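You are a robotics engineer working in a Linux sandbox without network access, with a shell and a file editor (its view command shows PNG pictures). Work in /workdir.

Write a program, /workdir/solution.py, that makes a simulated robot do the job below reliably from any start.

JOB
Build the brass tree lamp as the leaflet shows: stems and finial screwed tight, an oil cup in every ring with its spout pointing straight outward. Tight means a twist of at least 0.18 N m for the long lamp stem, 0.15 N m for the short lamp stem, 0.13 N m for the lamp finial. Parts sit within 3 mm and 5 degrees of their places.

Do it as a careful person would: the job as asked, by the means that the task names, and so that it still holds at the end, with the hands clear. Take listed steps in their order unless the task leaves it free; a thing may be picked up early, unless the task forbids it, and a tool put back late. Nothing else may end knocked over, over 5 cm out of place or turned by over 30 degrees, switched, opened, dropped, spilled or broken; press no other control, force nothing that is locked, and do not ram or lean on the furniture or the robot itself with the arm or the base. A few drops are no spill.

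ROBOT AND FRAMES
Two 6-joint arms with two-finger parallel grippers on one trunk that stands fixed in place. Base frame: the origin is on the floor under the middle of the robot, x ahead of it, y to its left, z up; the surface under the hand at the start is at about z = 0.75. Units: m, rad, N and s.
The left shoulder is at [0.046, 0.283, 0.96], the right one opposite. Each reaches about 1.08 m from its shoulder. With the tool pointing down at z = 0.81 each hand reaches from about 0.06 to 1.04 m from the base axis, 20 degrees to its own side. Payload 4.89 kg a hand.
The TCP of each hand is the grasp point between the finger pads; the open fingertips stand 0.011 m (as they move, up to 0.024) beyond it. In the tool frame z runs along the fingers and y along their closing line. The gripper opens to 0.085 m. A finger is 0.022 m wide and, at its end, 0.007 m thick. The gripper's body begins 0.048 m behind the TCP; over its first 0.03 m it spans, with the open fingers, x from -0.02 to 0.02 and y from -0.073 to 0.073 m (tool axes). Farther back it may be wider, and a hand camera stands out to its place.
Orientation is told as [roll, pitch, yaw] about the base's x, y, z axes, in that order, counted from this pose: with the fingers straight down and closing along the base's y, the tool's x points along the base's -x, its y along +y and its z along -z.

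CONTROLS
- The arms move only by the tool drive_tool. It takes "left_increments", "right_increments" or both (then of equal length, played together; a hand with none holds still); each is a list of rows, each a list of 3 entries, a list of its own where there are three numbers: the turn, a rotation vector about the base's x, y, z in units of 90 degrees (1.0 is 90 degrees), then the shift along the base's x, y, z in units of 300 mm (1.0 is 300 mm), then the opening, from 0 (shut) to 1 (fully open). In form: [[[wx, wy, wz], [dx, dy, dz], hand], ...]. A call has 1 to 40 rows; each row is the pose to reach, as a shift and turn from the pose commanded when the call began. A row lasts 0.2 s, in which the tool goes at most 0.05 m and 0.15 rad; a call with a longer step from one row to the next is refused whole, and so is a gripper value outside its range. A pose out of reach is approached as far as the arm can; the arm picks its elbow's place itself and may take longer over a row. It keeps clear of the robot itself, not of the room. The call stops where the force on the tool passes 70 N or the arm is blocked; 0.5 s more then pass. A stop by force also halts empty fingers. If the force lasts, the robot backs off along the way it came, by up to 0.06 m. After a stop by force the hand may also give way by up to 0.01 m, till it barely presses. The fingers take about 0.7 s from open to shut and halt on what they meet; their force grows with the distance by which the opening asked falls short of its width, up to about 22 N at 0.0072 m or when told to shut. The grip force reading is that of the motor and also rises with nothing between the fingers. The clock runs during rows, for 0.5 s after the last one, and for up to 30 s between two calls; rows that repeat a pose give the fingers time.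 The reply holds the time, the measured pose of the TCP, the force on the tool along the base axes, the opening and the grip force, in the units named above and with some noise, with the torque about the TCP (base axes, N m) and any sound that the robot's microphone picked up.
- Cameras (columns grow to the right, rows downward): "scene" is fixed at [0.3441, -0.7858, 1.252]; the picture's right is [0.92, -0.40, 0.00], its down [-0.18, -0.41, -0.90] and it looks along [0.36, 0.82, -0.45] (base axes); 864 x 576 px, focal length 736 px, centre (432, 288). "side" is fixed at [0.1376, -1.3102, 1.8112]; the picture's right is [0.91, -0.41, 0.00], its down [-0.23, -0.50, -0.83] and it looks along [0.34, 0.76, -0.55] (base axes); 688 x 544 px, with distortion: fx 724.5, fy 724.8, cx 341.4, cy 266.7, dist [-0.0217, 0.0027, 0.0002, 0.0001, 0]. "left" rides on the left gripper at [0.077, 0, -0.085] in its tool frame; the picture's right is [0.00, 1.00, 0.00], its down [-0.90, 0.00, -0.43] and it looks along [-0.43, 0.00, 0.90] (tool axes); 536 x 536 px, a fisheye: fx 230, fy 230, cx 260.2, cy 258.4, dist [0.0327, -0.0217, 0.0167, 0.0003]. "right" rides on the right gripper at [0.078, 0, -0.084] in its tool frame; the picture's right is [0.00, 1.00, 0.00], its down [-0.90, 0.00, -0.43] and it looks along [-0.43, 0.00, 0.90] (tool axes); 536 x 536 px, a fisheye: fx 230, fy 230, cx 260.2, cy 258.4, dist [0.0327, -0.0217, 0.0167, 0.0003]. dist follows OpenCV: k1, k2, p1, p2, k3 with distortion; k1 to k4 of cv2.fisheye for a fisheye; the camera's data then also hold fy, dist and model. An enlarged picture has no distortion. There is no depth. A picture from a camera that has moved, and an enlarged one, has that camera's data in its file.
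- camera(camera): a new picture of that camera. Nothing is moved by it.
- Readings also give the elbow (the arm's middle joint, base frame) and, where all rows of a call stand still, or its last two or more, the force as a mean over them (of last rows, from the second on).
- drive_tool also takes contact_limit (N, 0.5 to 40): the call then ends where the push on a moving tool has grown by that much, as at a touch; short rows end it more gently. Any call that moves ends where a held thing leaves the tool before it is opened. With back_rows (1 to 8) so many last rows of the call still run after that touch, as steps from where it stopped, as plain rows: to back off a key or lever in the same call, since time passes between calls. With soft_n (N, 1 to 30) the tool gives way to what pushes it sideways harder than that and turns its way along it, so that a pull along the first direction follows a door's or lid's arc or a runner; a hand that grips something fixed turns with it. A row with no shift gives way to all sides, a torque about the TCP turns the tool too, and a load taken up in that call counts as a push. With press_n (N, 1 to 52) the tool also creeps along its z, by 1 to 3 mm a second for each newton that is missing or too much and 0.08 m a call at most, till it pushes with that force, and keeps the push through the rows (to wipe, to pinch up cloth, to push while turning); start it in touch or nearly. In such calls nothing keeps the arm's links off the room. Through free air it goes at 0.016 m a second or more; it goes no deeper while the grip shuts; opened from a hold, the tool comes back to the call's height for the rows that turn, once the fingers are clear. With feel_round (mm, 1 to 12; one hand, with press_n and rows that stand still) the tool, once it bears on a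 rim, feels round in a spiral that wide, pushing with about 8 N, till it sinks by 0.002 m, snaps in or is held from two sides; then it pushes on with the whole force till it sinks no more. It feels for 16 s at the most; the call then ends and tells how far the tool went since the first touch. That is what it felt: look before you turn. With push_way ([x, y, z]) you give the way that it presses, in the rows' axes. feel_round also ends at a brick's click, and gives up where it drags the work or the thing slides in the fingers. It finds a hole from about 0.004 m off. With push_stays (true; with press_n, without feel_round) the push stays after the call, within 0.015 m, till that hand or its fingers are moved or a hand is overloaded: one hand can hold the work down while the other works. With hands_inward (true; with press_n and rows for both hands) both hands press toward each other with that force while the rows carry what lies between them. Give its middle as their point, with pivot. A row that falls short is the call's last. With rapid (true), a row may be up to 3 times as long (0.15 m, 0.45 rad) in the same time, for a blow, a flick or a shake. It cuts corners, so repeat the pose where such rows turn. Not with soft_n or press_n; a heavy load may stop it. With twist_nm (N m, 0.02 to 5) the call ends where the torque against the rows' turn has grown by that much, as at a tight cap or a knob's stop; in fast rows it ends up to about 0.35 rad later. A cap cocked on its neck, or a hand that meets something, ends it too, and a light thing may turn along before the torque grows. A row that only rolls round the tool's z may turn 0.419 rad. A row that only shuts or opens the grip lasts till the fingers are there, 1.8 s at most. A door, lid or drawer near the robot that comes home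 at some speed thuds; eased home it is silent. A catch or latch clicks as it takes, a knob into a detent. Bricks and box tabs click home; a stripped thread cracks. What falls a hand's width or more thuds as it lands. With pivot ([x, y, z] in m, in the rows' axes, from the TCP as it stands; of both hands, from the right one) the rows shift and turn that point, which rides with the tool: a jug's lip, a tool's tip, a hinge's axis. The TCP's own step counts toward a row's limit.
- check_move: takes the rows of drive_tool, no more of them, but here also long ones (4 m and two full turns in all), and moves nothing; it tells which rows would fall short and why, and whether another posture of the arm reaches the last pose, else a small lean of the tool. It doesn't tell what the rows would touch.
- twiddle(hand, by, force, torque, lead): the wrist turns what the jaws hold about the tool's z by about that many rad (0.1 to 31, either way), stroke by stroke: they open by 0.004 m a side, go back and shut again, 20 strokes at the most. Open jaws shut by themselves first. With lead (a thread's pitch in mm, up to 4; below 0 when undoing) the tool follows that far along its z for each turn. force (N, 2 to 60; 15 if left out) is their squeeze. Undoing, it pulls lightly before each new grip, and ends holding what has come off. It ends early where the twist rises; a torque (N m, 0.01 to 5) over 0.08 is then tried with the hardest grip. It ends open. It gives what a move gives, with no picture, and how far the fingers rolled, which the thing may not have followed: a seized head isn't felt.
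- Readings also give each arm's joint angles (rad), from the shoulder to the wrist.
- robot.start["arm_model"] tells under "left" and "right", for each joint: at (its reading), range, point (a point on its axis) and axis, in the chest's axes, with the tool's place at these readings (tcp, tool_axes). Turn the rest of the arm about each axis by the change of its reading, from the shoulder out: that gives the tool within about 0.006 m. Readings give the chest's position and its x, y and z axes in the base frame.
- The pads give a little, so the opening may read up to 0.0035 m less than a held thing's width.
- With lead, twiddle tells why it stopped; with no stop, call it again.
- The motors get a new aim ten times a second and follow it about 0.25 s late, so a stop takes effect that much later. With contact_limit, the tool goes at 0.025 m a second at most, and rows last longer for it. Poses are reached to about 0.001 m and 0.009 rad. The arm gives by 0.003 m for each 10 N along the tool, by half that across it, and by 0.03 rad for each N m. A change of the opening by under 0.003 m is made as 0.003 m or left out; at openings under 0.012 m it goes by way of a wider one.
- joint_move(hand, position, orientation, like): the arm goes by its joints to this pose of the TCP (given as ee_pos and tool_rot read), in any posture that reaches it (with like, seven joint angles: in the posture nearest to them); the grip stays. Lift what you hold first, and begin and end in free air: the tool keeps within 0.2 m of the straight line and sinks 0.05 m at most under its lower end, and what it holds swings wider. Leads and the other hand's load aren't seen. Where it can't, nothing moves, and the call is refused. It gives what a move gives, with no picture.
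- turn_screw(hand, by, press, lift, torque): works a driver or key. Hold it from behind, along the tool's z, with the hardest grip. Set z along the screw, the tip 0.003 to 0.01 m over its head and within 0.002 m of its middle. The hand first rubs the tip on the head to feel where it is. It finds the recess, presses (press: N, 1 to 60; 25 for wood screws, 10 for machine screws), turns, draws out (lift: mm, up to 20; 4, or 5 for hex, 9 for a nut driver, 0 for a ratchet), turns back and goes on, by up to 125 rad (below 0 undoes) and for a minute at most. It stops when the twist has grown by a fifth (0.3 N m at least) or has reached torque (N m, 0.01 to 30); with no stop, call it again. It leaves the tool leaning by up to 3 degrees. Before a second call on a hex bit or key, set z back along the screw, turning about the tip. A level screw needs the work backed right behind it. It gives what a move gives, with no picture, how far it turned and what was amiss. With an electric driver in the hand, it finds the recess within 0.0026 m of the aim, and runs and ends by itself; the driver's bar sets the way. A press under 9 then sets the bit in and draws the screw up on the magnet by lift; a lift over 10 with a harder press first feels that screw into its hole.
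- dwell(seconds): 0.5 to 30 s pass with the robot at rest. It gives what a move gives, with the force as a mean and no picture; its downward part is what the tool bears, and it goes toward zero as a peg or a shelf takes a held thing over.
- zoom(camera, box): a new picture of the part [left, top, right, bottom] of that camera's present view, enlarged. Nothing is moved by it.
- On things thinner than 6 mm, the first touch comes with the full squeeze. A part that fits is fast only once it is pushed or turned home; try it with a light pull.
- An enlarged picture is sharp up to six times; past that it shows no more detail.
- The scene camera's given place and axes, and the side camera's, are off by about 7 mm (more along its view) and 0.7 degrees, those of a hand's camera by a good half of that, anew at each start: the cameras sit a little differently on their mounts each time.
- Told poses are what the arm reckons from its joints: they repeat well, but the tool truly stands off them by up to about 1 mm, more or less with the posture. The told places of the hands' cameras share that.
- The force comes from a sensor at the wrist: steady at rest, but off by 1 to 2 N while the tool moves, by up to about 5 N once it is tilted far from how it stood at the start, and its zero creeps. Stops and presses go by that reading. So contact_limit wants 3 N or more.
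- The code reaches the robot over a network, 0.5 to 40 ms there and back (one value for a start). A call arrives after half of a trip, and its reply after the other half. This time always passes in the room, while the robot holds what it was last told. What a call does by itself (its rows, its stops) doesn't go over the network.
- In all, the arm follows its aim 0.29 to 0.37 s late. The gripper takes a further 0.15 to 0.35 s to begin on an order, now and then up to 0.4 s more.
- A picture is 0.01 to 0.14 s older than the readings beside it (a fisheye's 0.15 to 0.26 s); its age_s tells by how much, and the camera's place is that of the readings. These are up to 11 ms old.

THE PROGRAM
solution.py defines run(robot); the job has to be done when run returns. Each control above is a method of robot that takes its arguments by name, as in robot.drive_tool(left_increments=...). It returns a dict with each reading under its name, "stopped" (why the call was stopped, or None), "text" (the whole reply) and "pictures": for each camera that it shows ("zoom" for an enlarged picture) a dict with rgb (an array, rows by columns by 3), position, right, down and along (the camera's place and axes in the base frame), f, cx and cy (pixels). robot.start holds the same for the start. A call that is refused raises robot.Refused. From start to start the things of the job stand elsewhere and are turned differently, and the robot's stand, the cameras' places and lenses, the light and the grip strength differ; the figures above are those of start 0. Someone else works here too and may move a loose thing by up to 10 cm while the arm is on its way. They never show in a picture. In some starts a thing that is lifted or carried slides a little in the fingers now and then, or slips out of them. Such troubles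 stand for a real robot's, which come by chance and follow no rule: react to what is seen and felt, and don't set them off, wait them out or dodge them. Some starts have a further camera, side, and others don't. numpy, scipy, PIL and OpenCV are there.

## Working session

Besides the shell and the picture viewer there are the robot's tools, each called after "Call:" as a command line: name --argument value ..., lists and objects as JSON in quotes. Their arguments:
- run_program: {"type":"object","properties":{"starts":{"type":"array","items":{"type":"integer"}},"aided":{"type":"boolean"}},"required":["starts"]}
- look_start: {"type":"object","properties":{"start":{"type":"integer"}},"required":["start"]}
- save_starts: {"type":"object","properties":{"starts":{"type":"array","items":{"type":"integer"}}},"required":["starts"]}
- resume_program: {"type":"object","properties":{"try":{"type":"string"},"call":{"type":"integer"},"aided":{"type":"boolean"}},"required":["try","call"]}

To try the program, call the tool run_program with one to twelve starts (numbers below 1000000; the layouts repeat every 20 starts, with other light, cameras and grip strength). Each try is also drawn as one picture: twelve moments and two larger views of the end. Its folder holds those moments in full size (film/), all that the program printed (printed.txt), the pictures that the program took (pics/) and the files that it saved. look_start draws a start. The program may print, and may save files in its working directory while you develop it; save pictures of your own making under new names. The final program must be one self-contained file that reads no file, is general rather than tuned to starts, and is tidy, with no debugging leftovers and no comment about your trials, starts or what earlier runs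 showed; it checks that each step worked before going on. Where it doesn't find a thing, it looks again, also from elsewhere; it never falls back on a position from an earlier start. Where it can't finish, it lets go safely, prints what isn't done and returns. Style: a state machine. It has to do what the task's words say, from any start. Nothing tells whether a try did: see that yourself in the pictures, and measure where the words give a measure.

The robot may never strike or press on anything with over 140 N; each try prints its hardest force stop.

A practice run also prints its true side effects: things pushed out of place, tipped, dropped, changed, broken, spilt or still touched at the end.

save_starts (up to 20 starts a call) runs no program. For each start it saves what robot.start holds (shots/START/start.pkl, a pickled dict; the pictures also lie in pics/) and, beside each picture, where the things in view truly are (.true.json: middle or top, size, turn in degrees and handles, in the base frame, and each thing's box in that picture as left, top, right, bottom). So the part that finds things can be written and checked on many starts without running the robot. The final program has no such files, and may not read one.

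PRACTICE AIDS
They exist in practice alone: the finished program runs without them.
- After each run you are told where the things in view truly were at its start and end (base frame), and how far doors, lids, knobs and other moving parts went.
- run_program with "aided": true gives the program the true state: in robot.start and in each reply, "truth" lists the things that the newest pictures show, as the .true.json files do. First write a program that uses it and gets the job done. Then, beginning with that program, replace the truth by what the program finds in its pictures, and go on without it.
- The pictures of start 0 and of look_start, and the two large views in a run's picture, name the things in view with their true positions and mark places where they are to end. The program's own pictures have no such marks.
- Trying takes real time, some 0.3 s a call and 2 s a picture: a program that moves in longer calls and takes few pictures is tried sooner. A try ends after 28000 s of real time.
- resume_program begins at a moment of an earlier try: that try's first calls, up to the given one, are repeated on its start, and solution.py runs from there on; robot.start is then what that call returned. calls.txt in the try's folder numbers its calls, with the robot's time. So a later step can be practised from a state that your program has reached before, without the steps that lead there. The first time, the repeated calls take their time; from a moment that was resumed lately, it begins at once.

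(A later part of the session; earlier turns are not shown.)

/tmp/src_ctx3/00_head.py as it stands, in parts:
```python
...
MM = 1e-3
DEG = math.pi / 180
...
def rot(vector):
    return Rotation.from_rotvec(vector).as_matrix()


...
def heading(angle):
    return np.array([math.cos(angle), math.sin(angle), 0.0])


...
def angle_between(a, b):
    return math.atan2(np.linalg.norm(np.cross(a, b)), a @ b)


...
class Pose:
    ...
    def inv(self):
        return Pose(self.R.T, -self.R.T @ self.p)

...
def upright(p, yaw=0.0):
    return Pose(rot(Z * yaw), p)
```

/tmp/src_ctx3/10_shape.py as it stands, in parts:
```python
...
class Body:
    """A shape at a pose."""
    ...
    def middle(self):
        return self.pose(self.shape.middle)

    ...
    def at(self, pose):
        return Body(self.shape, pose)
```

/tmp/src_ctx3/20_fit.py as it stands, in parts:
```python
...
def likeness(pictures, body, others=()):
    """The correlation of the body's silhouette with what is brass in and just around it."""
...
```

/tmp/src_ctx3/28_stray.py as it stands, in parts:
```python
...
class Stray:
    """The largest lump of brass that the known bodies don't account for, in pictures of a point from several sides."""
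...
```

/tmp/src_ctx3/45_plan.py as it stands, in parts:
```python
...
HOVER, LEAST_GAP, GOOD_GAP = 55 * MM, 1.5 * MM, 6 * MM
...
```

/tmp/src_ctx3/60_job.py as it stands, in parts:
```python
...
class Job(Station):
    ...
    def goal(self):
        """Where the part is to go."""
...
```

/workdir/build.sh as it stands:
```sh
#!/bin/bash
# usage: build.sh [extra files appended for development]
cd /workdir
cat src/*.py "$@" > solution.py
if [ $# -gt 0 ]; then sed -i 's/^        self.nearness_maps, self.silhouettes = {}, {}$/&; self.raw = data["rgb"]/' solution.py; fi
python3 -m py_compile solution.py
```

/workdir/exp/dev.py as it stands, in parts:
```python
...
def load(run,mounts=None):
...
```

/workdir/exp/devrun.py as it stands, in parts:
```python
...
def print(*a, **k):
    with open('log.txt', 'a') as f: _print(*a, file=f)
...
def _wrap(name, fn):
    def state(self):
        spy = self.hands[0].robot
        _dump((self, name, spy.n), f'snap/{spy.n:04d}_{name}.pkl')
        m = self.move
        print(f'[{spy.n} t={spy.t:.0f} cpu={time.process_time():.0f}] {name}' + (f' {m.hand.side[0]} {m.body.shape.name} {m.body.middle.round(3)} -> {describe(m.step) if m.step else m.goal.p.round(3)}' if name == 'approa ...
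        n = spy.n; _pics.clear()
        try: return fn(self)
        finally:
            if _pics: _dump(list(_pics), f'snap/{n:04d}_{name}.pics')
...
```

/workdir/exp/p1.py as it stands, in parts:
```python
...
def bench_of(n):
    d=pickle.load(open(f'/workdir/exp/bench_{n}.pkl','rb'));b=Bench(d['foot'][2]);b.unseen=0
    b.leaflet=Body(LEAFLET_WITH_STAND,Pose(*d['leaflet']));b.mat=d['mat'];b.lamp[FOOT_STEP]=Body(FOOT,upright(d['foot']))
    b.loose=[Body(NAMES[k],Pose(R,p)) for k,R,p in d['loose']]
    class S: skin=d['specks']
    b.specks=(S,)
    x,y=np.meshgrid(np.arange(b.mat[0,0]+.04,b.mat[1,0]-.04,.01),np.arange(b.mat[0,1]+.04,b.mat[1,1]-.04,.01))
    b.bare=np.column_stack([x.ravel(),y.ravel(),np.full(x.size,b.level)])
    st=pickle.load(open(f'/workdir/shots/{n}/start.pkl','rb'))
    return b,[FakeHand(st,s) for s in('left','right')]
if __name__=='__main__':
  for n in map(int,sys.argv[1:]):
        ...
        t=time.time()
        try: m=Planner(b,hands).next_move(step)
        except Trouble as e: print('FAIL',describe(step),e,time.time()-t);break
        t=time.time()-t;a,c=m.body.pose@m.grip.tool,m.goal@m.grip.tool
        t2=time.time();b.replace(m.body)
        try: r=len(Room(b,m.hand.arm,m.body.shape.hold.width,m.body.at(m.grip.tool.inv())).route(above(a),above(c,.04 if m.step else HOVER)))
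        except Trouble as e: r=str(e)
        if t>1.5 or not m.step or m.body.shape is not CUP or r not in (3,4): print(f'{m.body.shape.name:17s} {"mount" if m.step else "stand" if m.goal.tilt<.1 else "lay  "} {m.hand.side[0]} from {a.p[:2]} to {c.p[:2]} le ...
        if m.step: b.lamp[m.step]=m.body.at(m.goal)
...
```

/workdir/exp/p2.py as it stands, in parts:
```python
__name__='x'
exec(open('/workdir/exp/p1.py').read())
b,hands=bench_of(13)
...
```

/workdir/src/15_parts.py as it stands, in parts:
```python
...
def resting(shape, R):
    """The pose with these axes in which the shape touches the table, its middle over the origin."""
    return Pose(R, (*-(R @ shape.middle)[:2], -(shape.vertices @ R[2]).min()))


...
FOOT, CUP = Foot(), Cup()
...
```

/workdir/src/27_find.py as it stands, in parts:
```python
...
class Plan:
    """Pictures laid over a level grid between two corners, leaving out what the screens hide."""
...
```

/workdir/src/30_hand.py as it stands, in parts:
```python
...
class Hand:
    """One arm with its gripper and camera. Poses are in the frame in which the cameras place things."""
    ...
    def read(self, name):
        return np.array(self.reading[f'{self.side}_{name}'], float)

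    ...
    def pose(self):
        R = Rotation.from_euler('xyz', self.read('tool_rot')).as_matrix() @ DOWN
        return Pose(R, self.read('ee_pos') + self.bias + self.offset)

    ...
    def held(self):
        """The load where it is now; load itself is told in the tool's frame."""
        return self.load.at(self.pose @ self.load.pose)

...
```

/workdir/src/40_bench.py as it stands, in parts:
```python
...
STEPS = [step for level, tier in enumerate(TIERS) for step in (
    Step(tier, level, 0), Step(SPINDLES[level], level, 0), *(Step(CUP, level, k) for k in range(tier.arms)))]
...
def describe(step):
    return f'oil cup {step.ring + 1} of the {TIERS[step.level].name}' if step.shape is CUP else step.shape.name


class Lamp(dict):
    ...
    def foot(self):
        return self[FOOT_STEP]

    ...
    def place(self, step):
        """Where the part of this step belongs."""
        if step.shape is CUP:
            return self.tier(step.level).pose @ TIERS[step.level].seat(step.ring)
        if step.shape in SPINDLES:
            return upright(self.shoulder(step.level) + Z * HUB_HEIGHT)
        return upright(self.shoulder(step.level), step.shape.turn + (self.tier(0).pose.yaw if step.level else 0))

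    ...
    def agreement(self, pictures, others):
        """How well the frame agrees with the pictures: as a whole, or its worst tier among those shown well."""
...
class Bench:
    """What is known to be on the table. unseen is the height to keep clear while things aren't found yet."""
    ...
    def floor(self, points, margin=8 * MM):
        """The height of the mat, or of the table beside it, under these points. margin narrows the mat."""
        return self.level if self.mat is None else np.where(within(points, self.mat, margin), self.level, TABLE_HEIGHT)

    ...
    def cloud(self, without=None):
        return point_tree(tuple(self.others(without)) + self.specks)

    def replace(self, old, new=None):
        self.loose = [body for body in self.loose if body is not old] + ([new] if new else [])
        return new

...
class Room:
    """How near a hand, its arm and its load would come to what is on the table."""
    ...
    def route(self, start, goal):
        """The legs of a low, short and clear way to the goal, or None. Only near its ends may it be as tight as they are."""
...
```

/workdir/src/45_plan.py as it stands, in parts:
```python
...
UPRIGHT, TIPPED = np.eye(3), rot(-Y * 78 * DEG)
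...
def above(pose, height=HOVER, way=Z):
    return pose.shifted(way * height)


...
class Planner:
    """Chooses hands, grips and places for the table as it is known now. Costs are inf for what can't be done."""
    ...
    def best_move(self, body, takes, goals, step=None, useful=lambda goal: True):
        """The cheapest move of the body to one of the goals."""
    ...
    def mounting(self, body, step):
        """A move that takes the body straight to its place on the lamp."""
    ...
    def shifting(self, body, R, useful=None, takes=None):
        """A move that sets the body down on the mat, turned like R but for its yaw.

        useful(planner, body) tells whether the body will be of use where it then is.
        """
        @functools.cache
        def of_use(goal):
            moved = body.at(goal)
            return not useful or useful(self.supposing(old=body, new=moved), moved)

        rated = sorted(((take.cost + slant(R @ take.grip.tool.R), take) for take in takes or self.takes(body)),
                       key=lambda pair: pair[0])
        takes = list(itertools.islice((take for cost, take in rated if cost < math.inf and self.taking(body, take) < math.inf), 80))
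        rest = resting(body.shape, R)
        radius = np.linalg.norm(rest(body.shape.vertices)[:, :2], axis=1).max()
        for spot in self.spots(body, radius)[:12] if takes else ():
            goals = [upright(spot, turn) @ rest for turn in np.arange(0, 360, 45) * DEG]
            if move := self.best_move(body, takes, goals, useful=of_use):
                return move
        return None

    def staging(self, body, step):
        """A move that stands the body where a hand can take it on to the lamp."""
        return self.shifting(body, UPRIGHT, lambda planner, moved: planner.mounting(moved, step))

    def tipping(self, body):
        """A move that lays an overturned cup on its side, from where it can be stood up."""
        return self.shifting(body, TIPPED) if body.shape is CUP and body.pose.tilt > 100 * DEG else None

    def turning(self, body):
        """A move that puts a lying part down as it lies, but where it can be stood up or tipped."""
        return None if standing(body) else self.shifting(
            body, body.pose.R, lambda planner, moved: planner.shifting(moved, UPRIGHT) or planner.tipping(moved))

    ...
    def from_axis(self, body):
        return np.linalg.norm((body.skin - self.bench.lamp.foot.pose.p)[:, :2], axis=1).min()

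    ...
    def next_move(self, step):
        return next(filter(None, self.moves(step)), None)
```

```bash
cd /workdir && python3 - <<'E'
s=open('exp/p1.py').read()
s=s.replace("b=Bench(d['foot'][2]);","b=Bench();b.level=d['foot'][2];")
s=s.replace("""        try: m=Planner(b,hands).next_move(step)
        except Trouble as e: print('FAIL',describe(step),e,time.time()-t);break
""","""        m=Planner(b,hands).next_move(step)
        if not m: print('FAIL',describe(step),time.time()-t);break
""")
s=s.replace("""        try: r=len(Room(b,m.hand.arm,m.body.shape.hold.width,m.body.at(m.grip.tool.inv())).route(above(a),above(c,.04 if m.step else HOVER)))
        except Trouble as e: r=str(e)
""","""        r=len(Room(b,m.hand.arm,m.body.shape.hold.width,m.body.at(m.grip.tool.inv())).route(above(a,HOVER,m.grip.way),above(c,.045)) or [])
""")
s=s.replace("if t>1.5 or","if t>4 or")
open('exp/p1.py','w').write(s)
E
(time python3 exp/p1.py 1 4 8 > /tmp/a.txt) 2>&1 | grep real & (time python3 exp/p1.py 10 13 18 > /tmp/b.txt) 2>&1 | grep real; wait; cat /tmp/a.txt /tmp/b.txt | grep -v " mount . from.*route [34]" | cut -c1-150
```

```text
real	2m14.102s
real	3m44.119s
== start 1
long lamp stem    stand r from [ 0.764 -0.072] to [0.595 0.24 ] lean 27/68 roll 2.4/-0.8 op 35 4.5s route 3 0.8s
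lamp finial       stand l from [0.863 0.051] to [ 0.595 -0.13 ] lean 42/52 roll 1.3/0.3 op 40 2.9s route 3 6.9s
== start 4
short lamp stem   lay   r from [ 0.915 -0.108] to [0.618 0.092] lean 45/45 roll 1.1/-0.1 op 42 9.7s route 3 0.6s
long lamp stem    lay   r from [ 0.88  -0.165] to [0.692 0.198] lean 7/7 roll -1.2/-0.1 op 42 9.2s route 3 0.5s
long lamp stem    stand l from [0.682 0.191] to [0.726 0.216] lean 45/45 roll 0.7/0.6 op 42 2.8s route 3 0.0s
short lamp stem   stand l from [0.643 0.105] to [0.666 0.106] lean 45/45 roll 0.4/-0.5 op 42 2.7s route 3 0.1s
small lamp tier   stand l from [0.881 0.295] to [0.715 0.176] lean 0/0 roll -0.0/-0.1 op 44 20.6s route 3 0.0s
lamp finial       stand r from [ 0.935 -0.434] to [ 0.856 -0.464] lean 47/45 roll -0.6/-1.0 op 40 1.8s route 3 0.0s
== start 8
long lamp stem    stand r from [ 0.809 -0.21 ] to [ 0.802 -0.196] lean 37/52 roll -2.8/-0.1 op 42 6.6s route 3 0.1s
short lamp stem   stand r from [ 0.96  -0.276] to [ 0.727 -0.245] lean 27/68 roll 2.3/-2.2 op 42 0.7s route 3 0.1s
lamp finial       stand r from [ 0.907 -0.181] to [ 0.748 -0.186] lean 47/45 roll -1.5/-0.1 op 40 2.5s route 3 0.1s
== start 10
long lamp stem    lay   l from [ 0.907 -0.035] to [0.717 0.273] lean 15/15 roll 2.8/0.1 op 42 19.6s route 3 0.3s
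long lamp stem    stand l from [0.696 0.271] to [0.734 0.282] lean 52/38 roll 0.1/0.5 op 42 1.8s route 3 0.0s
short lamp stem   lay   r from [ 0.975 -0.124] to [ 0.712 -0.157] lean 30/30 roll 0.9/0.1 op 35 28.4s route 3 0.1s
short lamp stem   stand r from [ 0.733 -0.151] to [ 0.7   -0.156] lean 37/52 roll 0.1/-0.2 op 42 2.5s route 3 0.1s
lamp finial       stand r from [ 0.901 -0.251] to [ 0.726 -0.186] lean 0/0 roll -0.0/-0.1 op 40 29.6s route 3 0.0s
== start 13
long lamp stem    lay   r from [0.87  0.012] to [0.583 0.187] lean 47/47 roll 0.4/0.1 op 42 21.3s route 3 1.1s
long lamp stem    stand l from [0.593 0.208] to [0.599 0.196] lean 60/30 roll 0.5/0.2 op 42 3.9s route 3 0.0s
short lamp stem   stand r from [ 0.882 -0.289] to [ 0.862 -0.294] lean 45/45 roll 1.1/0.0 op 42 2.9s route 3 0.1s
lamp finial       lay   l from [0.873 0.08 ] to [0.675 0.252] lean 22/22 roll 0.8/0.5 op 40 25.9s route 3 0.9s
lamp finial       stand l from [0.686 0.254] to [0.656 0.246] lean 47/45 roll 0.4/0.1 op 40 2.0s route 3 0.1s
== start 18
long lamp stem    stand l from [0.712 0.131] to [0.681 0.189] lean 22/68 roll -1.2/-2.8 op 42 3.1s route 3 0.1s
lamp finial       stand r from [ 0.935 -0.248] to [ 0.689 -0.26 ] lean 28/68 roll -2.0/-0.1 op 40 0.9s route 3 0.1s
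```

```bash
cd /workdir && python3 - <<'E'
def sub(f,a,b,n=1):
    s=open(f).read(); assert s.count(a)>=1,(f,a); open(f,'w').write(s.replace(a,b) if n==0 else s.replace(a,b,n))
f='/workdir/src/45_plan.py'
sub(f,"""            if move := self.best_move(body, takes, goals, useful=of_use):
""","""            alike = R is UPRIGHT and body.shape is not CUP
            if move := self.best_move(body, takes, goals, useful=lambda goal: of_use(goals[0] if alike else goal)):
""")
E
cat > exp/p2.py <<'E'
exec(open('/workdir/exp/p1.py').read().split("if __name__")[0])
rng=np.random.default_rng(int(sys.argv[1]))
def side(rng):
    return rot(Z*rng.uniform(0,6.3))@rot(-Y*58*DEG)@rot(Z*rng.choice([-150,150,-90,60,0,120])*DEG)
for trial in range(int(sys.argv[2])):
    n=rng.choice([1,4,8,10,13,18]);b,hands=bench_of(n);k=rng.choice([i for i,s in enumerate(STEPS) if s.shape is CUP]);P=Planner(b,hands)
    for s in STEPS[:k]:
        x=min((x for x in b.loose if x.shape is s.shape),key=P.from_axis);b.replace(x);b.lamp[s]=x.at(b.lamp.place(s))
    for x in list(b.loose):
        if P.from_axis(x)<.13 or x.shape is CUP and rng.random()<.0: b.replace(x)
    step=STEPS[k];kind=rng.choice(['up','down','side'])
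    while True:
        R={'up':rot(Z*rng.uniform(0,6.3)),'down':rot(Z*rng.uniform(0,6.3))@rot(X*math.pi),'side':side(rng)}[kind]
        r,a=rng.uniform(.085,.15),rng.uniform(-3.14,3.14);p=b.lamp.foot.pose.p+r*heading(a);p[2]=b.floor(p,0)
        cup=Body(CUP,upright(p)@resting(CUP,R))
        if b.cloud().query(cup.skin)[0].min()>1.5*MM: break
    b.loose.append(cup);out=[];t=time.time()
    for it in range(6):
        P=Planner(b,hands)
        m=P.mounting(cup,step) or (P.staging(cup,step) or P.tipping(cup) or P.turning(cup))
        if not m: out.append('FAIL');break
        A,C=m.body.pose@m.grip.tool,m.goal@m.grip.tool;b.replace(cup)
        ok=Room(b,m.hand.arm,m.grip.width,m.body.at(m.grip.tool.inv())).route(above(A,HOVER,m.grip.way),above(C,.045))
        out.append(f'{"mount" if m.step else "%.0f"%(m.goal.tilt/DEG)}({m.hand.side[0]} {angle_between(A.axis,-Z)/DEG:.0f}/{angle_between(C.axis,-Z)/DEG:.0f}{" slant" if m.grip.way is not Z else ""} w{m.grip.width/MM:.0f}{"" if ok else " NOROUTE"})')
        if m.step: break
        cup=cup.at(m.goal)
        if 70<m.goal.tilt/DEG<90: cup=cup.at(upright((*m.goal.p[:2],b.level))@resting(CUP,side(rng)))
        b.loose.append(cup)
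    print(n,k,kind,'r %.0f at %.0f'%(r/MM,a/DEG),' '.join(out),'%.0fs'%(time.time()-t),flush=True)
E
timeout 560 python3 exp/p2.py 1 25 > /tmp/a.txt 2>&1 & timeout 560 python3 exp/p2.py 2 25 > /tmp/b.txt 2>&1; wait; cat /tmp/a.txt /tmp/b.txt
```

```text
8 10 down r 106 at 104 180(l 45/45 w41) 78(l 60/42 w41) 0(l 13/45 w41) mount(l 0/0 w41) 47s
8 18 up r 117 at 173 0(l 30/30 slant w41) mount(l 0/0 w41) 35s
4 13 side r 135 at 41 0(l 28/68 slant w46) mount(r 0/0 w41) 14s
10 16 side r 102 at 122 0(l 51/7 slant w41) mount(l 15/15 w41) 10s
10 11 down r 141 at 130 180(l 45/45 w41) 78(l 38/64 w41) 0(l 51/7 w41) mount(l 0/0 w41) 15s
4 10 side r 116 at 142 FAIL 5s
13 7 side r 139 at -121 0(r 51/7 w41) mount(r 0/0 w41) 4s
1 6 side r 150 at -92 0(r 17/45 w49) mount(r 0/0 w41) 6s
4 3 up r 92 at -107 0(r 38/38 slant w41) mount(l 0/0 w41) 21s
8 7 up r 117 at -103 mount(r 30/30 w41) 2s
1 5 up r 100 at 123 0(l 38/38 slant w41) mount(l 0/0 w41) 20s
8 11 down r 108 at 51 78(l 60/42 slant w41) 0(l 13/45 w41) mount(l 0/0 w41) 10s
8 6 down r 99 at 22 180(l 52/52 slant w49) 78(l 52/50 w41) 0(l 13/45 w41) mount(l 0/0 w41) 33s
13 11 down r 119 at 40 180(l 30/30 w42) 78(l 60/42 w41) 0(l 51/7 w41) mount(l 0/0 w41) 34s
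18 4 down r 147 at 163 180(l 23/23 w41) 78(l 52/50 w41) 0(l 51/7 w50) mount(l 0/0 w41) 19s
13 12 side r 113 at 67 58(l 42/42 slant w42) 0(l 13/45 w41) mount(l 0/0 w41) 39s
4 4 up r 94 at -41 0(r 45/45 slant w42 NOROUTE) mount(l 0/0 w41) 23s
8 6 side r 136 at 149 0(l 51/7 w46) mount(l 0/0 w41) 6s
1 12 down r 113 at 27 180(l 38/38 w41) 78(l 52/50 w41) 0(l 43/15 w50) mount(l 0/0 w41) 35s
4 7 down r 99 at -130 180(r 38/38 slant w41) 78(r 52/50 w41) 0(r 51/7 w41) mount(r 0/0 w41) 21s
1 5 down r 139 at -116 78(l 38/64 w41) 0(l 36/22 w41) mount(l 0/0 w41) 9s
8 4 up r 117 at -167 0(l 30/30 slant w41) mount(l 0/0 w41) 14s
10 16 up r 114 at 48 0(l 30/30 slant w41) mount(l 15/15 w41) 24s
18 6 side r 98 at -8 FAIL 5s
13 7 down r 104 at 161 78(l 52/50 slant w41) 0(l 51/7 w41) mount(l 0/0 w41) 10s
18 5 up r 126 at 168 mount(l 15/15 w41) 1s
18 12 side r 130 at -141 0(r 13/60 w41) mount(r 0/0 w41) 7s
8 3 up r 119 at -102 0(l 7/7 w49) mount(l 0/0 w41) 20s
4 3 side r 118 at 157 58(l 39/39 slant w46) 0(l 13/45 w46) mount(l 0/0 w41) 10s
10 16 side r 104 at -176 0(r 51/7 slant w46) mount(r 15/15 w41) 11s
10 16 down r 109 at 8 FAIL 17s
10 2 side r 141 at 106 0(l 51/7 w41) mount(l 0/0 w41) 3s
4 2 down r 104 at -142 78(r 52/50 slant w41) 0(l 51/7 w46) mount(r 0/0 w41) 6s
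1 17 down r 148 at 160 180(l 15/15 w46) 78(l 38/64 w41) 0(l 13/45 w50) mount(l 0/0 w41) 37s
10 11 down r 122 at 166 180(l 45/45 w42) 78(l 60/42 w41) 0(l 58/0 w50) mount(l 0/0 w41) 28s
1 13 down r 119 at 64 180(l 38/38 slant w41) 78(l 60/42 w41) 0(l 13/45 w46) mount(l 0/0 w41) 45s
18 4 side r 101 at -11 58(r 42/42 slant w41) 0(l 43/15 w41) mount(l 0/0 w41) 12s
10 6 side r 147 at -119 0(r 58/0 slant w41) mount(r 0/0 w41) 3s
4 3 up r 125 at -123 0(r 30/30 slant w41) mount(l 0/0 w41) 19s
18 5 side r 97 at -72 58(r 39/39 slant w41) 0(l 13/45 w41) mount(l 0/0 w41) 22s
4 2 up r 143 at -71 mount(r 0/0 w41) 1s
13 18 up r 117 at -155 mount(r 30/30 w41) 4s
18 6 up r 145 at -6 mount(r 15/15 w41) 1s
4 12 side r 94 at 113 0(l 51/7 slant w46) mount(r 0/0 w41) 15s
4 17 up r 140 at 97 mount(l 0/0 w41) 2s
10 12 side r 92 at 133 0(l 58/0 slant w46) mount(l 0/0 w41) 9s
8 7 down r 136 at 78 78(l 60/42 w41) 0(l 13/45 w41) mount(l 0/0 w41) 10s
4 11 side r 145 at -88 0(r 2/60 w41) mount(r 0/0 w41) 9s
18 17 up r 119 at -45 0(r 38/38 slant w41) mount(r 0/0 w41) 30s
18 4 side r 111 at 8 FAIL 4s
```

```bash
cd /workdir && cat > exp/hook_drop.py <<'E'
rng = np.random.default_rng(int(abs(spy.start['right_ee_pos'][0]) * 1e4) + spy.n + SEED)
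done = set()
old_follow = Hand.follow
def follow(self, poses, **options):
    poses = list(poses)
    m = job.move
    if self.load and m and m.step and not options and len(poses) > 6 and m.step not in done and m.hand is self:
        lifting = self.pose.p[2] < job.bench.level + 0.075 and np.linalg.norm((poses[-1].p - self.pose.p)[:2]) < 0.01
        if rng.random() < (P_LIFT if lifting else P_CARRY) * WEIGHT(m.step):
            done.add(m.step)
            k = int(rng.integers(3, len(poses)))
            old_follow(self, poses[:k])
            print(f'    DROP {self.load.shape.name} from {self.held.middle.round(3)}, {np.linalg.norm((self.pose.p - job.bench.lamp.foot.pose.p)[:2]) * 1e3:.0f} mm from the axis')
            self.asked = self.opening + 12 * MM; old_follow(self, [self.pose] * 4)
            self.asked = 0; old_follow(self, [self.pose] * 4)
            return 'the held thing left the tool (made)'
    return old_follow(self, poses, **options)
Hand.follow = follow
E
(echo "SEED, P_LIFT, P_CARRY = 1, 0.15, 0.4; WEIGHT = lambda s: s.shape is CUP"; cat exp/hook_drop.py) > exp/hook.py
cat >> exp/devrun.py <<'E'
_sf = Stray.find
def _find(self, shapes):
    t = time.process_time(); r = _sf(self, shapes)
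    print('    stray: seeds', len(self.seeds), 'views', len(self.pictures), r and (r.shape.name, r.middle.round(3), 'tilt %.0f agr %.2f like %.2f' % (r.pose.tilt / DEG, agreement(self.pictures, r, self.known), likeness(self.pictures, r, self.known))), '%.0fs' % (time.process_time() - t))
    return r
Stray.find = _find
_pf = Plan.find
def _pfind(self, wanted, least):
    r = _pf(self, wanted, least)
    if len(r) < 8: print('    plan:', [(b.shape.name, b.middle.round(3).tolist(), round(b.pose.tilt / DEG)) for b in r])
    return r
Plan.find = _pfind
_hw = Hand.wait
def _wait(self, *a):
    _hw(self, *a); print('      wait: Tz %.3f op %.1f yaw %.3f' % (self.read('torque')[2], self.opening / MM, self.pose.yaw))
Hand.wait = _wait
E
sed -i "s/else m.goal.p.round(3)}' if name/else m.goal.p.round(3)} tilt {m.body.pose.tilt \/ DEG:.0f}->{m.goal.tilt \/ DEG:.0f} lean {angle_between((m.body.pose @ m.grip.tool).axis, -Z) \/ DEG:.0f} w {m.grip.width \/ MM:.0f}' if name/" exp/devrun.py
./build.sh exp/devrun.py
```

```text
(no output)
```

Call:
run_program --starts '[3,6]'

```text
start 3: the program ran to its end; ended at 879 s after 228 calls; force stops 0; side effects: none; picture: runs/018_start3/film.png
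truly, at the start (base frame, m): lamp foot middle [0.72, 0.0, 0.81], turned -90.0 degrees; oil cup middle [0.625, -0.159, 0.772], turned -90.0 degrees; oil cup middle [0.625, -0.234, 0.772], turned -90.0 degrees; oil cup middle [0.625, -0.309, 0.772], turned -90.0 degrees; large lamp tier middle [0.7, 0.305, 0.767], turned 0.0 degrees; oil cup middle [0.699, -0.159, 0.772], turned -90.0 degrees; oil cup middle [0.699, -0.234, 0.772], turned -90.0 degrees; medium lamp tier middle [0.86, 0.165, 0.767], turned -70.0 degrees; oil cup middle [0.625, -0.384, 0.772], turned -90.0 degrees; oil cup middle [0.699, -0.309, 0.772], turned -90.0 degrees; oil cup middle [0.699, -0.384, 0.772], turned -90.0 degrees; oil cup middle [0.773, -0.159, 0.772], turned -90.0 degrees; small lamp tier middle [0.891, 0.348, 0.767], turned -75.0 degrees; oil cup middle [0.773, -0.234, 0.772], turned -90.0 degrees; oil cup middle [0.773, -0.309, 0.772], turned -90.0 degrees; oil cup middle [0.773, -0.384, 0.772], turned -90.0 degrees
truly, at the end (base frame, m): lamp foot middle [0.72, 0.0, 0.81], turned -90.0 degrees; oil cup middle [0.625, -0.159, 0.772], turned -90.0 degrees; oil cup middle [0.625, -0.234, 0.772], turned -90.0 degrees; oil cup middle [0.625, -0.309, 0.772], turned -90.0 degrees; large lamp tier middle [0.721, 0.0, 0.842], turned -30.0 degrees; oil cup middle [0.714, -0.095, 0.772], turned 100.0 degrees; oil cup middle [0.699, -0.234, 0.772], turned -90.0 degrees; medium lamp tier middle [0.86, 0.165, 0.767], turned -70.0 degrees; oil cup middle [0.625, -0.384, 0.772], turned -90.0 degrees; oil cup middle [0.699, -0.309, 0.772], turned -90.0 degrees; oil cup middle [0.699, -0.384, 0.772], turned -90.0 degrees; oil cup middle [0.777, -0.161, 0.772], turned -85.0 degrees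; small lamp tier middle [0.891, 0.348, 0.767], turned -75.0 degrees; oil cup middle [0.773, -0.234, 0.772], turned -90.0 degrees; oil cup middle [0.773, -0.309, 0.772], turned -90.0 degrees; oil cup middle [0.773, -0.384, 0.772], turned -90.0 degrees

start 6: the program ran to its end; ended at 4310 s after 1413 calls; force stops 0; side effects: none; picture: runs/018_start6/film.png
truly, at the start (base frame, m): lamp foot middle [0.67, 0.05, 0.81], turned -90.0 degrees; oil cup middle [0.575, -0.109, 0.772], turned -90.0 degrees; oil cup middle [0.575, -0.184, 0.772], turned -90.0 degrees; oil cup middle [0.575, -0.259, 0.772], turned -90.0 degrees; large lamp tier middle [0.65, 0.355, 0.767], turned 0.0 degrees; oil cup middle [0.649, -0.109, 0.772], turned -90.0 degrees; oil cup middle [0.649, -0.184, 0.772], turned -90.0 degrees; medium lamp tier middle [0.81, 0.215, 0.767], turned -70.0 degrees; oil cup middle [0.575, -0.334, 0.772], turned -90.0 degrees; oil cup middle [0.649, -0.259, 0.772], turned -90.0 degrees; oil cup middle [0.649, -0.334, 0.772], turned -90.0 degrees; oil cup middle [0.723, -0.109, 0.772], turned -90.0 degrees; small lamp tier middle [0.841, 0.398, 0.767], turned -75.0 degrees; oil cup middle [0.723, -0.184, 0.772], turned -90.0 degrees; oil cup middle [0.723, -0.259, 0.772], turned -90.0 degrees; oil cup middle [0.723, -0.334, 0.772], turned -90.0 degrees
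truly, at the end (base frame, m): lamp foot middle [0.671, 0.05, 0.81], turned -93.0 degrees; oil cup middle [0.633, 0.133, 0.85], turned 116.0 degrees; oil cup middle [0.71, -0.034, 0.85], turned -65.0 degrees; oil cup middle [0.609, 0.023, 0.936], turned -158.0 degrees; large lamp tier middle [0.671, 0.05, 0.842], turned -35.0 degrees; oil cup middle [0.763, 0.041, 0.85], turned -5.0 degrees; oil cup middle [0.579, 0.057, 0.85], turned 175.0 degrees; medium lamp tier middle [0.671, 0.05, 0.928], turned -112.0 degrees; oil cup middle [0.714, 0.024, 1.004], turned -30.0 degrees; oil cup middle [0.734, 0.077, 0.936], turned 23.0 degrees; oil cup middle [0.699, -0.013, 0.936], turned -65.0 degrees; oil cup middle [0.724, 0.125, 0.85], turned 55.0 degrees; small lamp tier middle [0.68, 0.043, 0.996], turned -120.0 degrees; oil cup middle [0.618, -0.026, 0.85], turned -125.0 degrees; oil cup middle [0.645, 0.113, 0.936], turned 113.0 degrees; oil cup middle [0.627, 0.024, 1.004], turned -150.0 degrees
```

```bash
cd /workdir && ls && ls runs | tail -8 && wc -l src/*.py && cat exp/hook.py && cat exp/devrun.py
```

```text
__pycache__
build.sh
exp
mont.py
pics
runs
shots
solution.py
src
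start0
v
015_start1
016_start0
016_start2
016_start3
016_start5
017_start2
018_start3
018_start6
   101 src/00_head.py
    88 src/10_shape.py
   110 src/15_parts.py
   252 src/20_fit.py
    33 src/25_calibrate.py
   193 src/27_find.py
    82 src/28_stray.py
   224 src/30_hand.py
   231 src/40_bench.py
   242 src/45_plan.py
   181 src/50_look.py
   331 src/60_job.py
  2068 total
SEED, P_LIFT, P_CARRY = 1, 0.15, 0.4; WEIGHT = lambda s: s.shape is CUP
rng = np.random.default_rng(int(abs(spy.start['right_ee_pos'][0]) * 1e4) + spy.n + SEED)
done = set()
old_follow = Hand.follow
def follow(self, poses, **options):
    poses = list(poses)
    m = job.move
    if self.load and m and m.step and not options and len(poses) > 6 and m.step not in done and m.hand is self:
        lifting = self.pose.p[2] < job.bench.level + 0.075 and np.linalg.norm((poses[-1].p - self.pose.p)[:2]) < 0.01
        if rng.random() < (P_LIFT if lifting else P_CARRY) * WEIGHT(m.step):
            done.add(m.step)
            k = int(rng.integers(3, len(poses)))
            old_follow(self, poses[:k])
            print(f'    DROP {self.load.shape.name} from {self.held.middle.round(3)}, {np.linalg.norm((self.pose.p - job.bench.lamp.foot.pose.p)[:2]) * 1e3:.0f} mm from the axis')
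            self.asked = self.opening + 12 * MM; old_follow(self, [self.pose] * 4)
            self.asked = 0; old_follow(self, [self.pose] * 4)
            return 'the held thing left the tool (made)'
    return old_follow(self, poses, **options)
Hand.follow = follow


# ---- development wrapper
import pickle, os, io, time, json, traceback
_G = globals()
_NAMED = {id(v): k for k, v in list(_G.items()) if isinstance(v, (type, Shape)) and not k.startswith('_') and getattr(v, '__module__', None) == __name__}
_SH = {s.name: s for s in PARTS}
class _P(pickle.Pickler):
    def persistent_id(s, o):
        if isinstance(o, _Spy): return ('robot', 0)
        if isinstance(o, Shape) and getattr(o, 'name', None) in _SH: return ('shape', o.name)
        if id(o) in _NAMED and _G[_NAMED[id(o)]] is o: return ('g', _NAMED[id(o)])
    def reducer_override(s, o):
        if isinstance(o, Body): return Body, (o.shape, o.pose)
        if isinstance(o, Hand):
            d = dict(o.__dict__); d['reading'] = {k: v for k, v in o.reading.items() if k not in ('pictures', 'truth', 'text')}
            d['lens'] = dict(o.lens, rgb=np.zeros((o.lens['rgb'].shape[0], 1, 3), np.uint8))
            return object.__new__, (Hand,), d
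        if isinstance(o, Picture):
            return _picture, (dict(rgb=o.raw, f=o.f, cx=o.centre[0] + .5, cy=o.centre[1] + .5), o.tool, o.tool.inv() @ o.camera, o.white_, o.opening_)
        if o is _picture: return NotImplemented
        return NotImplemented
def _picture(data, tool, mount, white, opening):
    P = Picture(data, tool, mount, white, [Body(Shape([box_loft(*b) for b in gripper_boxes(opening)[:8]], spacing=1.0), tool)])
    P.white_, P.opening_ = white, opening
    return P
_NAMED[id(_picture)] = '_picture'
class _U(pickle.Unpickler):
    robot = None
    def persistent_load(s, p):
        return s.robot if p[0] == 'robot' else _SH[p[1]] if p[0] == 'shape' else _G[p[1]]
def _dump(o, f):
    with open(f, 'wb') as h: _P(h).dump(o)
def _load(f, robot=None):
    u = _U(open(f, 'rb')); u.robot = robot
    return u.load()
class _Spy:
    def __init__(s, robot):
        s.robot, s.start, s.Refused, s.n, s.t, s.last = robot, robot.start, robot.Refused, 0, 0, robot.start
    def __getattr__(s, name):
        def call(**kw):
            s.n += 1
            r = s.last = getattr(s.robot, name)(**kw)
            s.t = r.get('t', s.t)
            extra = [l for l in r.get('text', '').splitlines() if 'sound' in l.lower() or 'heard' in l.lower()]
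            if extra: print(f'    #{s.n} SOUND', extra)
            if name == 'drive_tool':
                side = 'left' if 'left_increments' in kw else 'right'
                opts = {k: v for k, v in kw.items() if 'increments' not in k}
                if r['stopped'] or _VERBOSE:
                    print(f'    #{s.n} {side[0]} {len(kw[side + "_increments"])} rows {opts} -> {str(r["stopped"]).split("; the commanded")[0].replace("the force on the tool changed by as much as was asked", "touch")} F{np.round(r[side + "_contact_force"], 1)} T{np.round(r[side + "_torque"], 2)} op {r[side + "_opening"] * 1e3:.1f}')
            elif name not in ('zoom', 'dwell'):
                print(f'    #{s.n} {name} {kw} -> {r["stopped"]} |', ' '.join(l for l in r['text'].splitlines() if not l.startswith(('left_', 'right_', 'chest', 't:'))))
            return r
        return call
_VERBOSE = False
_print = print
def print(*a, **k):
    with open('log.txt', 'a') as f: _print(*a, file=f)
_pics = []
_old_picture = Hand.picture
def _new_picture(self, *a):
    P = _old_picture(self, *a); P.white_, P.opening_ = self.white, self.opening
    _pics.append(P)
    return P
Hand.picture = _new_picture
_STATES = [k for k, v in vars(Job).items() if callable(v) and k not in ('__init__', 'run', 'goal', 'tool_at', 'let_go', 'centre_on_spindle') and v.__code__.co_argcount == 1]
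def _wrap(name, fn):
    def state(self):
        spy = self.hands[0].robot
        _dump((self, name, spy.n), f'snap/{spy.n:04d}_{name}.pkl')
        m = self.move
        print(f'[{spy.n} t={spy.t:.0f} cpu={time.process_time():.0f}] {name}' + (f' {m.hand.side[0]} {m.body.shape.name} {m.body.middle.round(3)} -> {describe(m.step) if m.step else m.goal.p.round(3)} tilt {m.body.pose.tilt / DEG:.0f}->{m.goal.tilt / DEG:.0f} lean {angle_between((m.body.pose @ m.grip.tool).axis, -Z) / DEG:.0f} w {m.grip.width / MM:.0f}' if name == 'approach' else ''), flush=True)
        n = spy.n; _pics.clear()
        try: return fn(self)
        finally:
            if _pics: _dump(list(_pics), f'snap/{n:04d}_{name}.pics')
    state.__name__ = name
    return state
for _k in _STATES: setattr(Job, _k, _wrap(_k, getattr(Job, _k)))
_fh = fit_held
def fit_held(picture, held, others):
    r = _fh(picture, held, others); T = picture.tool; pinch = Z * held.shape.hold.height
    print('    held: shift', (T.R.T @ (r.pose(pinch) - held.pose(pinch)) / MM).round(2), 'turn', (T.R.T @ rotvec(r.pose.R @ held.pose.R.T) / DEG).round(1), 'agr %.2f->%.2f like %.2f' % (agreement([picture], held, others), agreement([picture], r, others), likeness([picture], r, others)))
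    return r
_lf = Lamp.fitted
def _fitted(self, pictures, others):
    r = _lf(self, pictures, others)
    fr = [b for s, b in r.items() if s.shape is not CUP]
    print('    lamp: shift', ((r.foot.pose.p - self.foot.pose.p) / MM).round(2), 'yaws', np.round([b.pose.yaw / DEG for b in fr if b.shape in TIERS], 1), 'agr', np.round([agreement(pictures, b, [o for o in r.values() if o is not b] + others) for b in fr], 2))
    return r
Lamp.fitted = _fitted
_fr = fit_resting
def fit_resting(pictures, body, others, reach=3 * MM):
    r = _fr(pictures, body, others, reach)
    if reach > 5 * MM: print('    close: shift', ((r.middle - body.middle) / MM).round(2), 'turn %.1f agr %.2f like %.2f' % (rotvec(r.pose.R @ body.pose.R.T)[2] / DEG, agreement(pictures, r, others), likeness(pictures, r, others)))
    return r
_fs = fit_seated
def fit_seated(pictures, body, others):
    r = _fs(pictures, body, others)
    print('    seated', body.shape.name, 'off', ((r.pose.p - body.pose.p) / MM).round(2), 'tilt %.1f turn %.1f agr %.2f' % (r.pose.tilt / DEG, wrap(r.pose.yaw - body.pose.yaw) / DEG, agreement(pictures, r, others)))
    return r
_ft = Hand.feel_to
def _feel(self, *legs, **k):
    r = _ft(self, *legs, **k)
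    print('      felt', r, 'off goal', ((self.pose.p - legs[-1][0].p) / MM).round(2))
    return r
Hand.feel_to = _feel
np.set_printoptions(precision=3, suppress=True, linewidth=200)
def run(robot):
    os.makedirs('snap', exist_ok=True)
    spy = _Spy(robot)
    if robot.start['t'] > 1:
        job, name, spy.n = _load(open('/workdir/exp/resume.txt').read().strip(), spy)
        for h in job.hands: h.reading = robot.start
        fresh = Job.__new__(Job); _si = Station.__init__; Station.__init__ = lambda *a: None; Job.__init__(fresh, None); Station.__init__ = _si
        for o, f in ((job, fresh), (job.bench, Bench())):
            for k, v in vars(f).items(): vars(o).setdefault(k, v)
    else:
        job, name = Job(spy), 'look_round'
    if os.path.exists('/workdir/exp/hook.py'): exec(open('/workdir/exp/hook.py').read(), dict(_G, job=job, spy=spy, _G=_G))
    job.run(getattr(job, name))
    if not vars(job).keys() & set(_STATES): _dump((job, 'end', spy.n), 'snap/end.pkl')
_sf = Stray.find
def _find(self, shapes):
    t = time.process_time(); r = _sf(self, shapes)
    print('    stray: seeds', len(self.seeds), 'views', len(self.pictures), r and (r.shape.name, r.middle.round(3), 'tilt %.0f agr %.2f like %.2f' % (r.pose.tilt / DEG, agreement(self.pictures, r, self.known), likeness(self.pictures, r, self.known))), '%.0fs' % (time.process_time() - t))
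    return r
Stray.find = _find
_pf = Plan.find
def _pfind(self, wanted, least):
    r = _pf(self, wanted, least)
    if len(r) < 8: print('    plan:', [(b.shape.name, b.middle.round(3).tolist(), round(b.pose.tilt / DEG)) for b in r])
    return r
Plan.find = _pfind
_hw = Hand.wait
def _wait(self, *a):
    _hw(self, *a); print('      wait: Tz %.3f op %.1f yaw %.3f' % (self.read('torque')[2], self.opening / MM, self.pose.yaw))
Hand.wait = _wait
```

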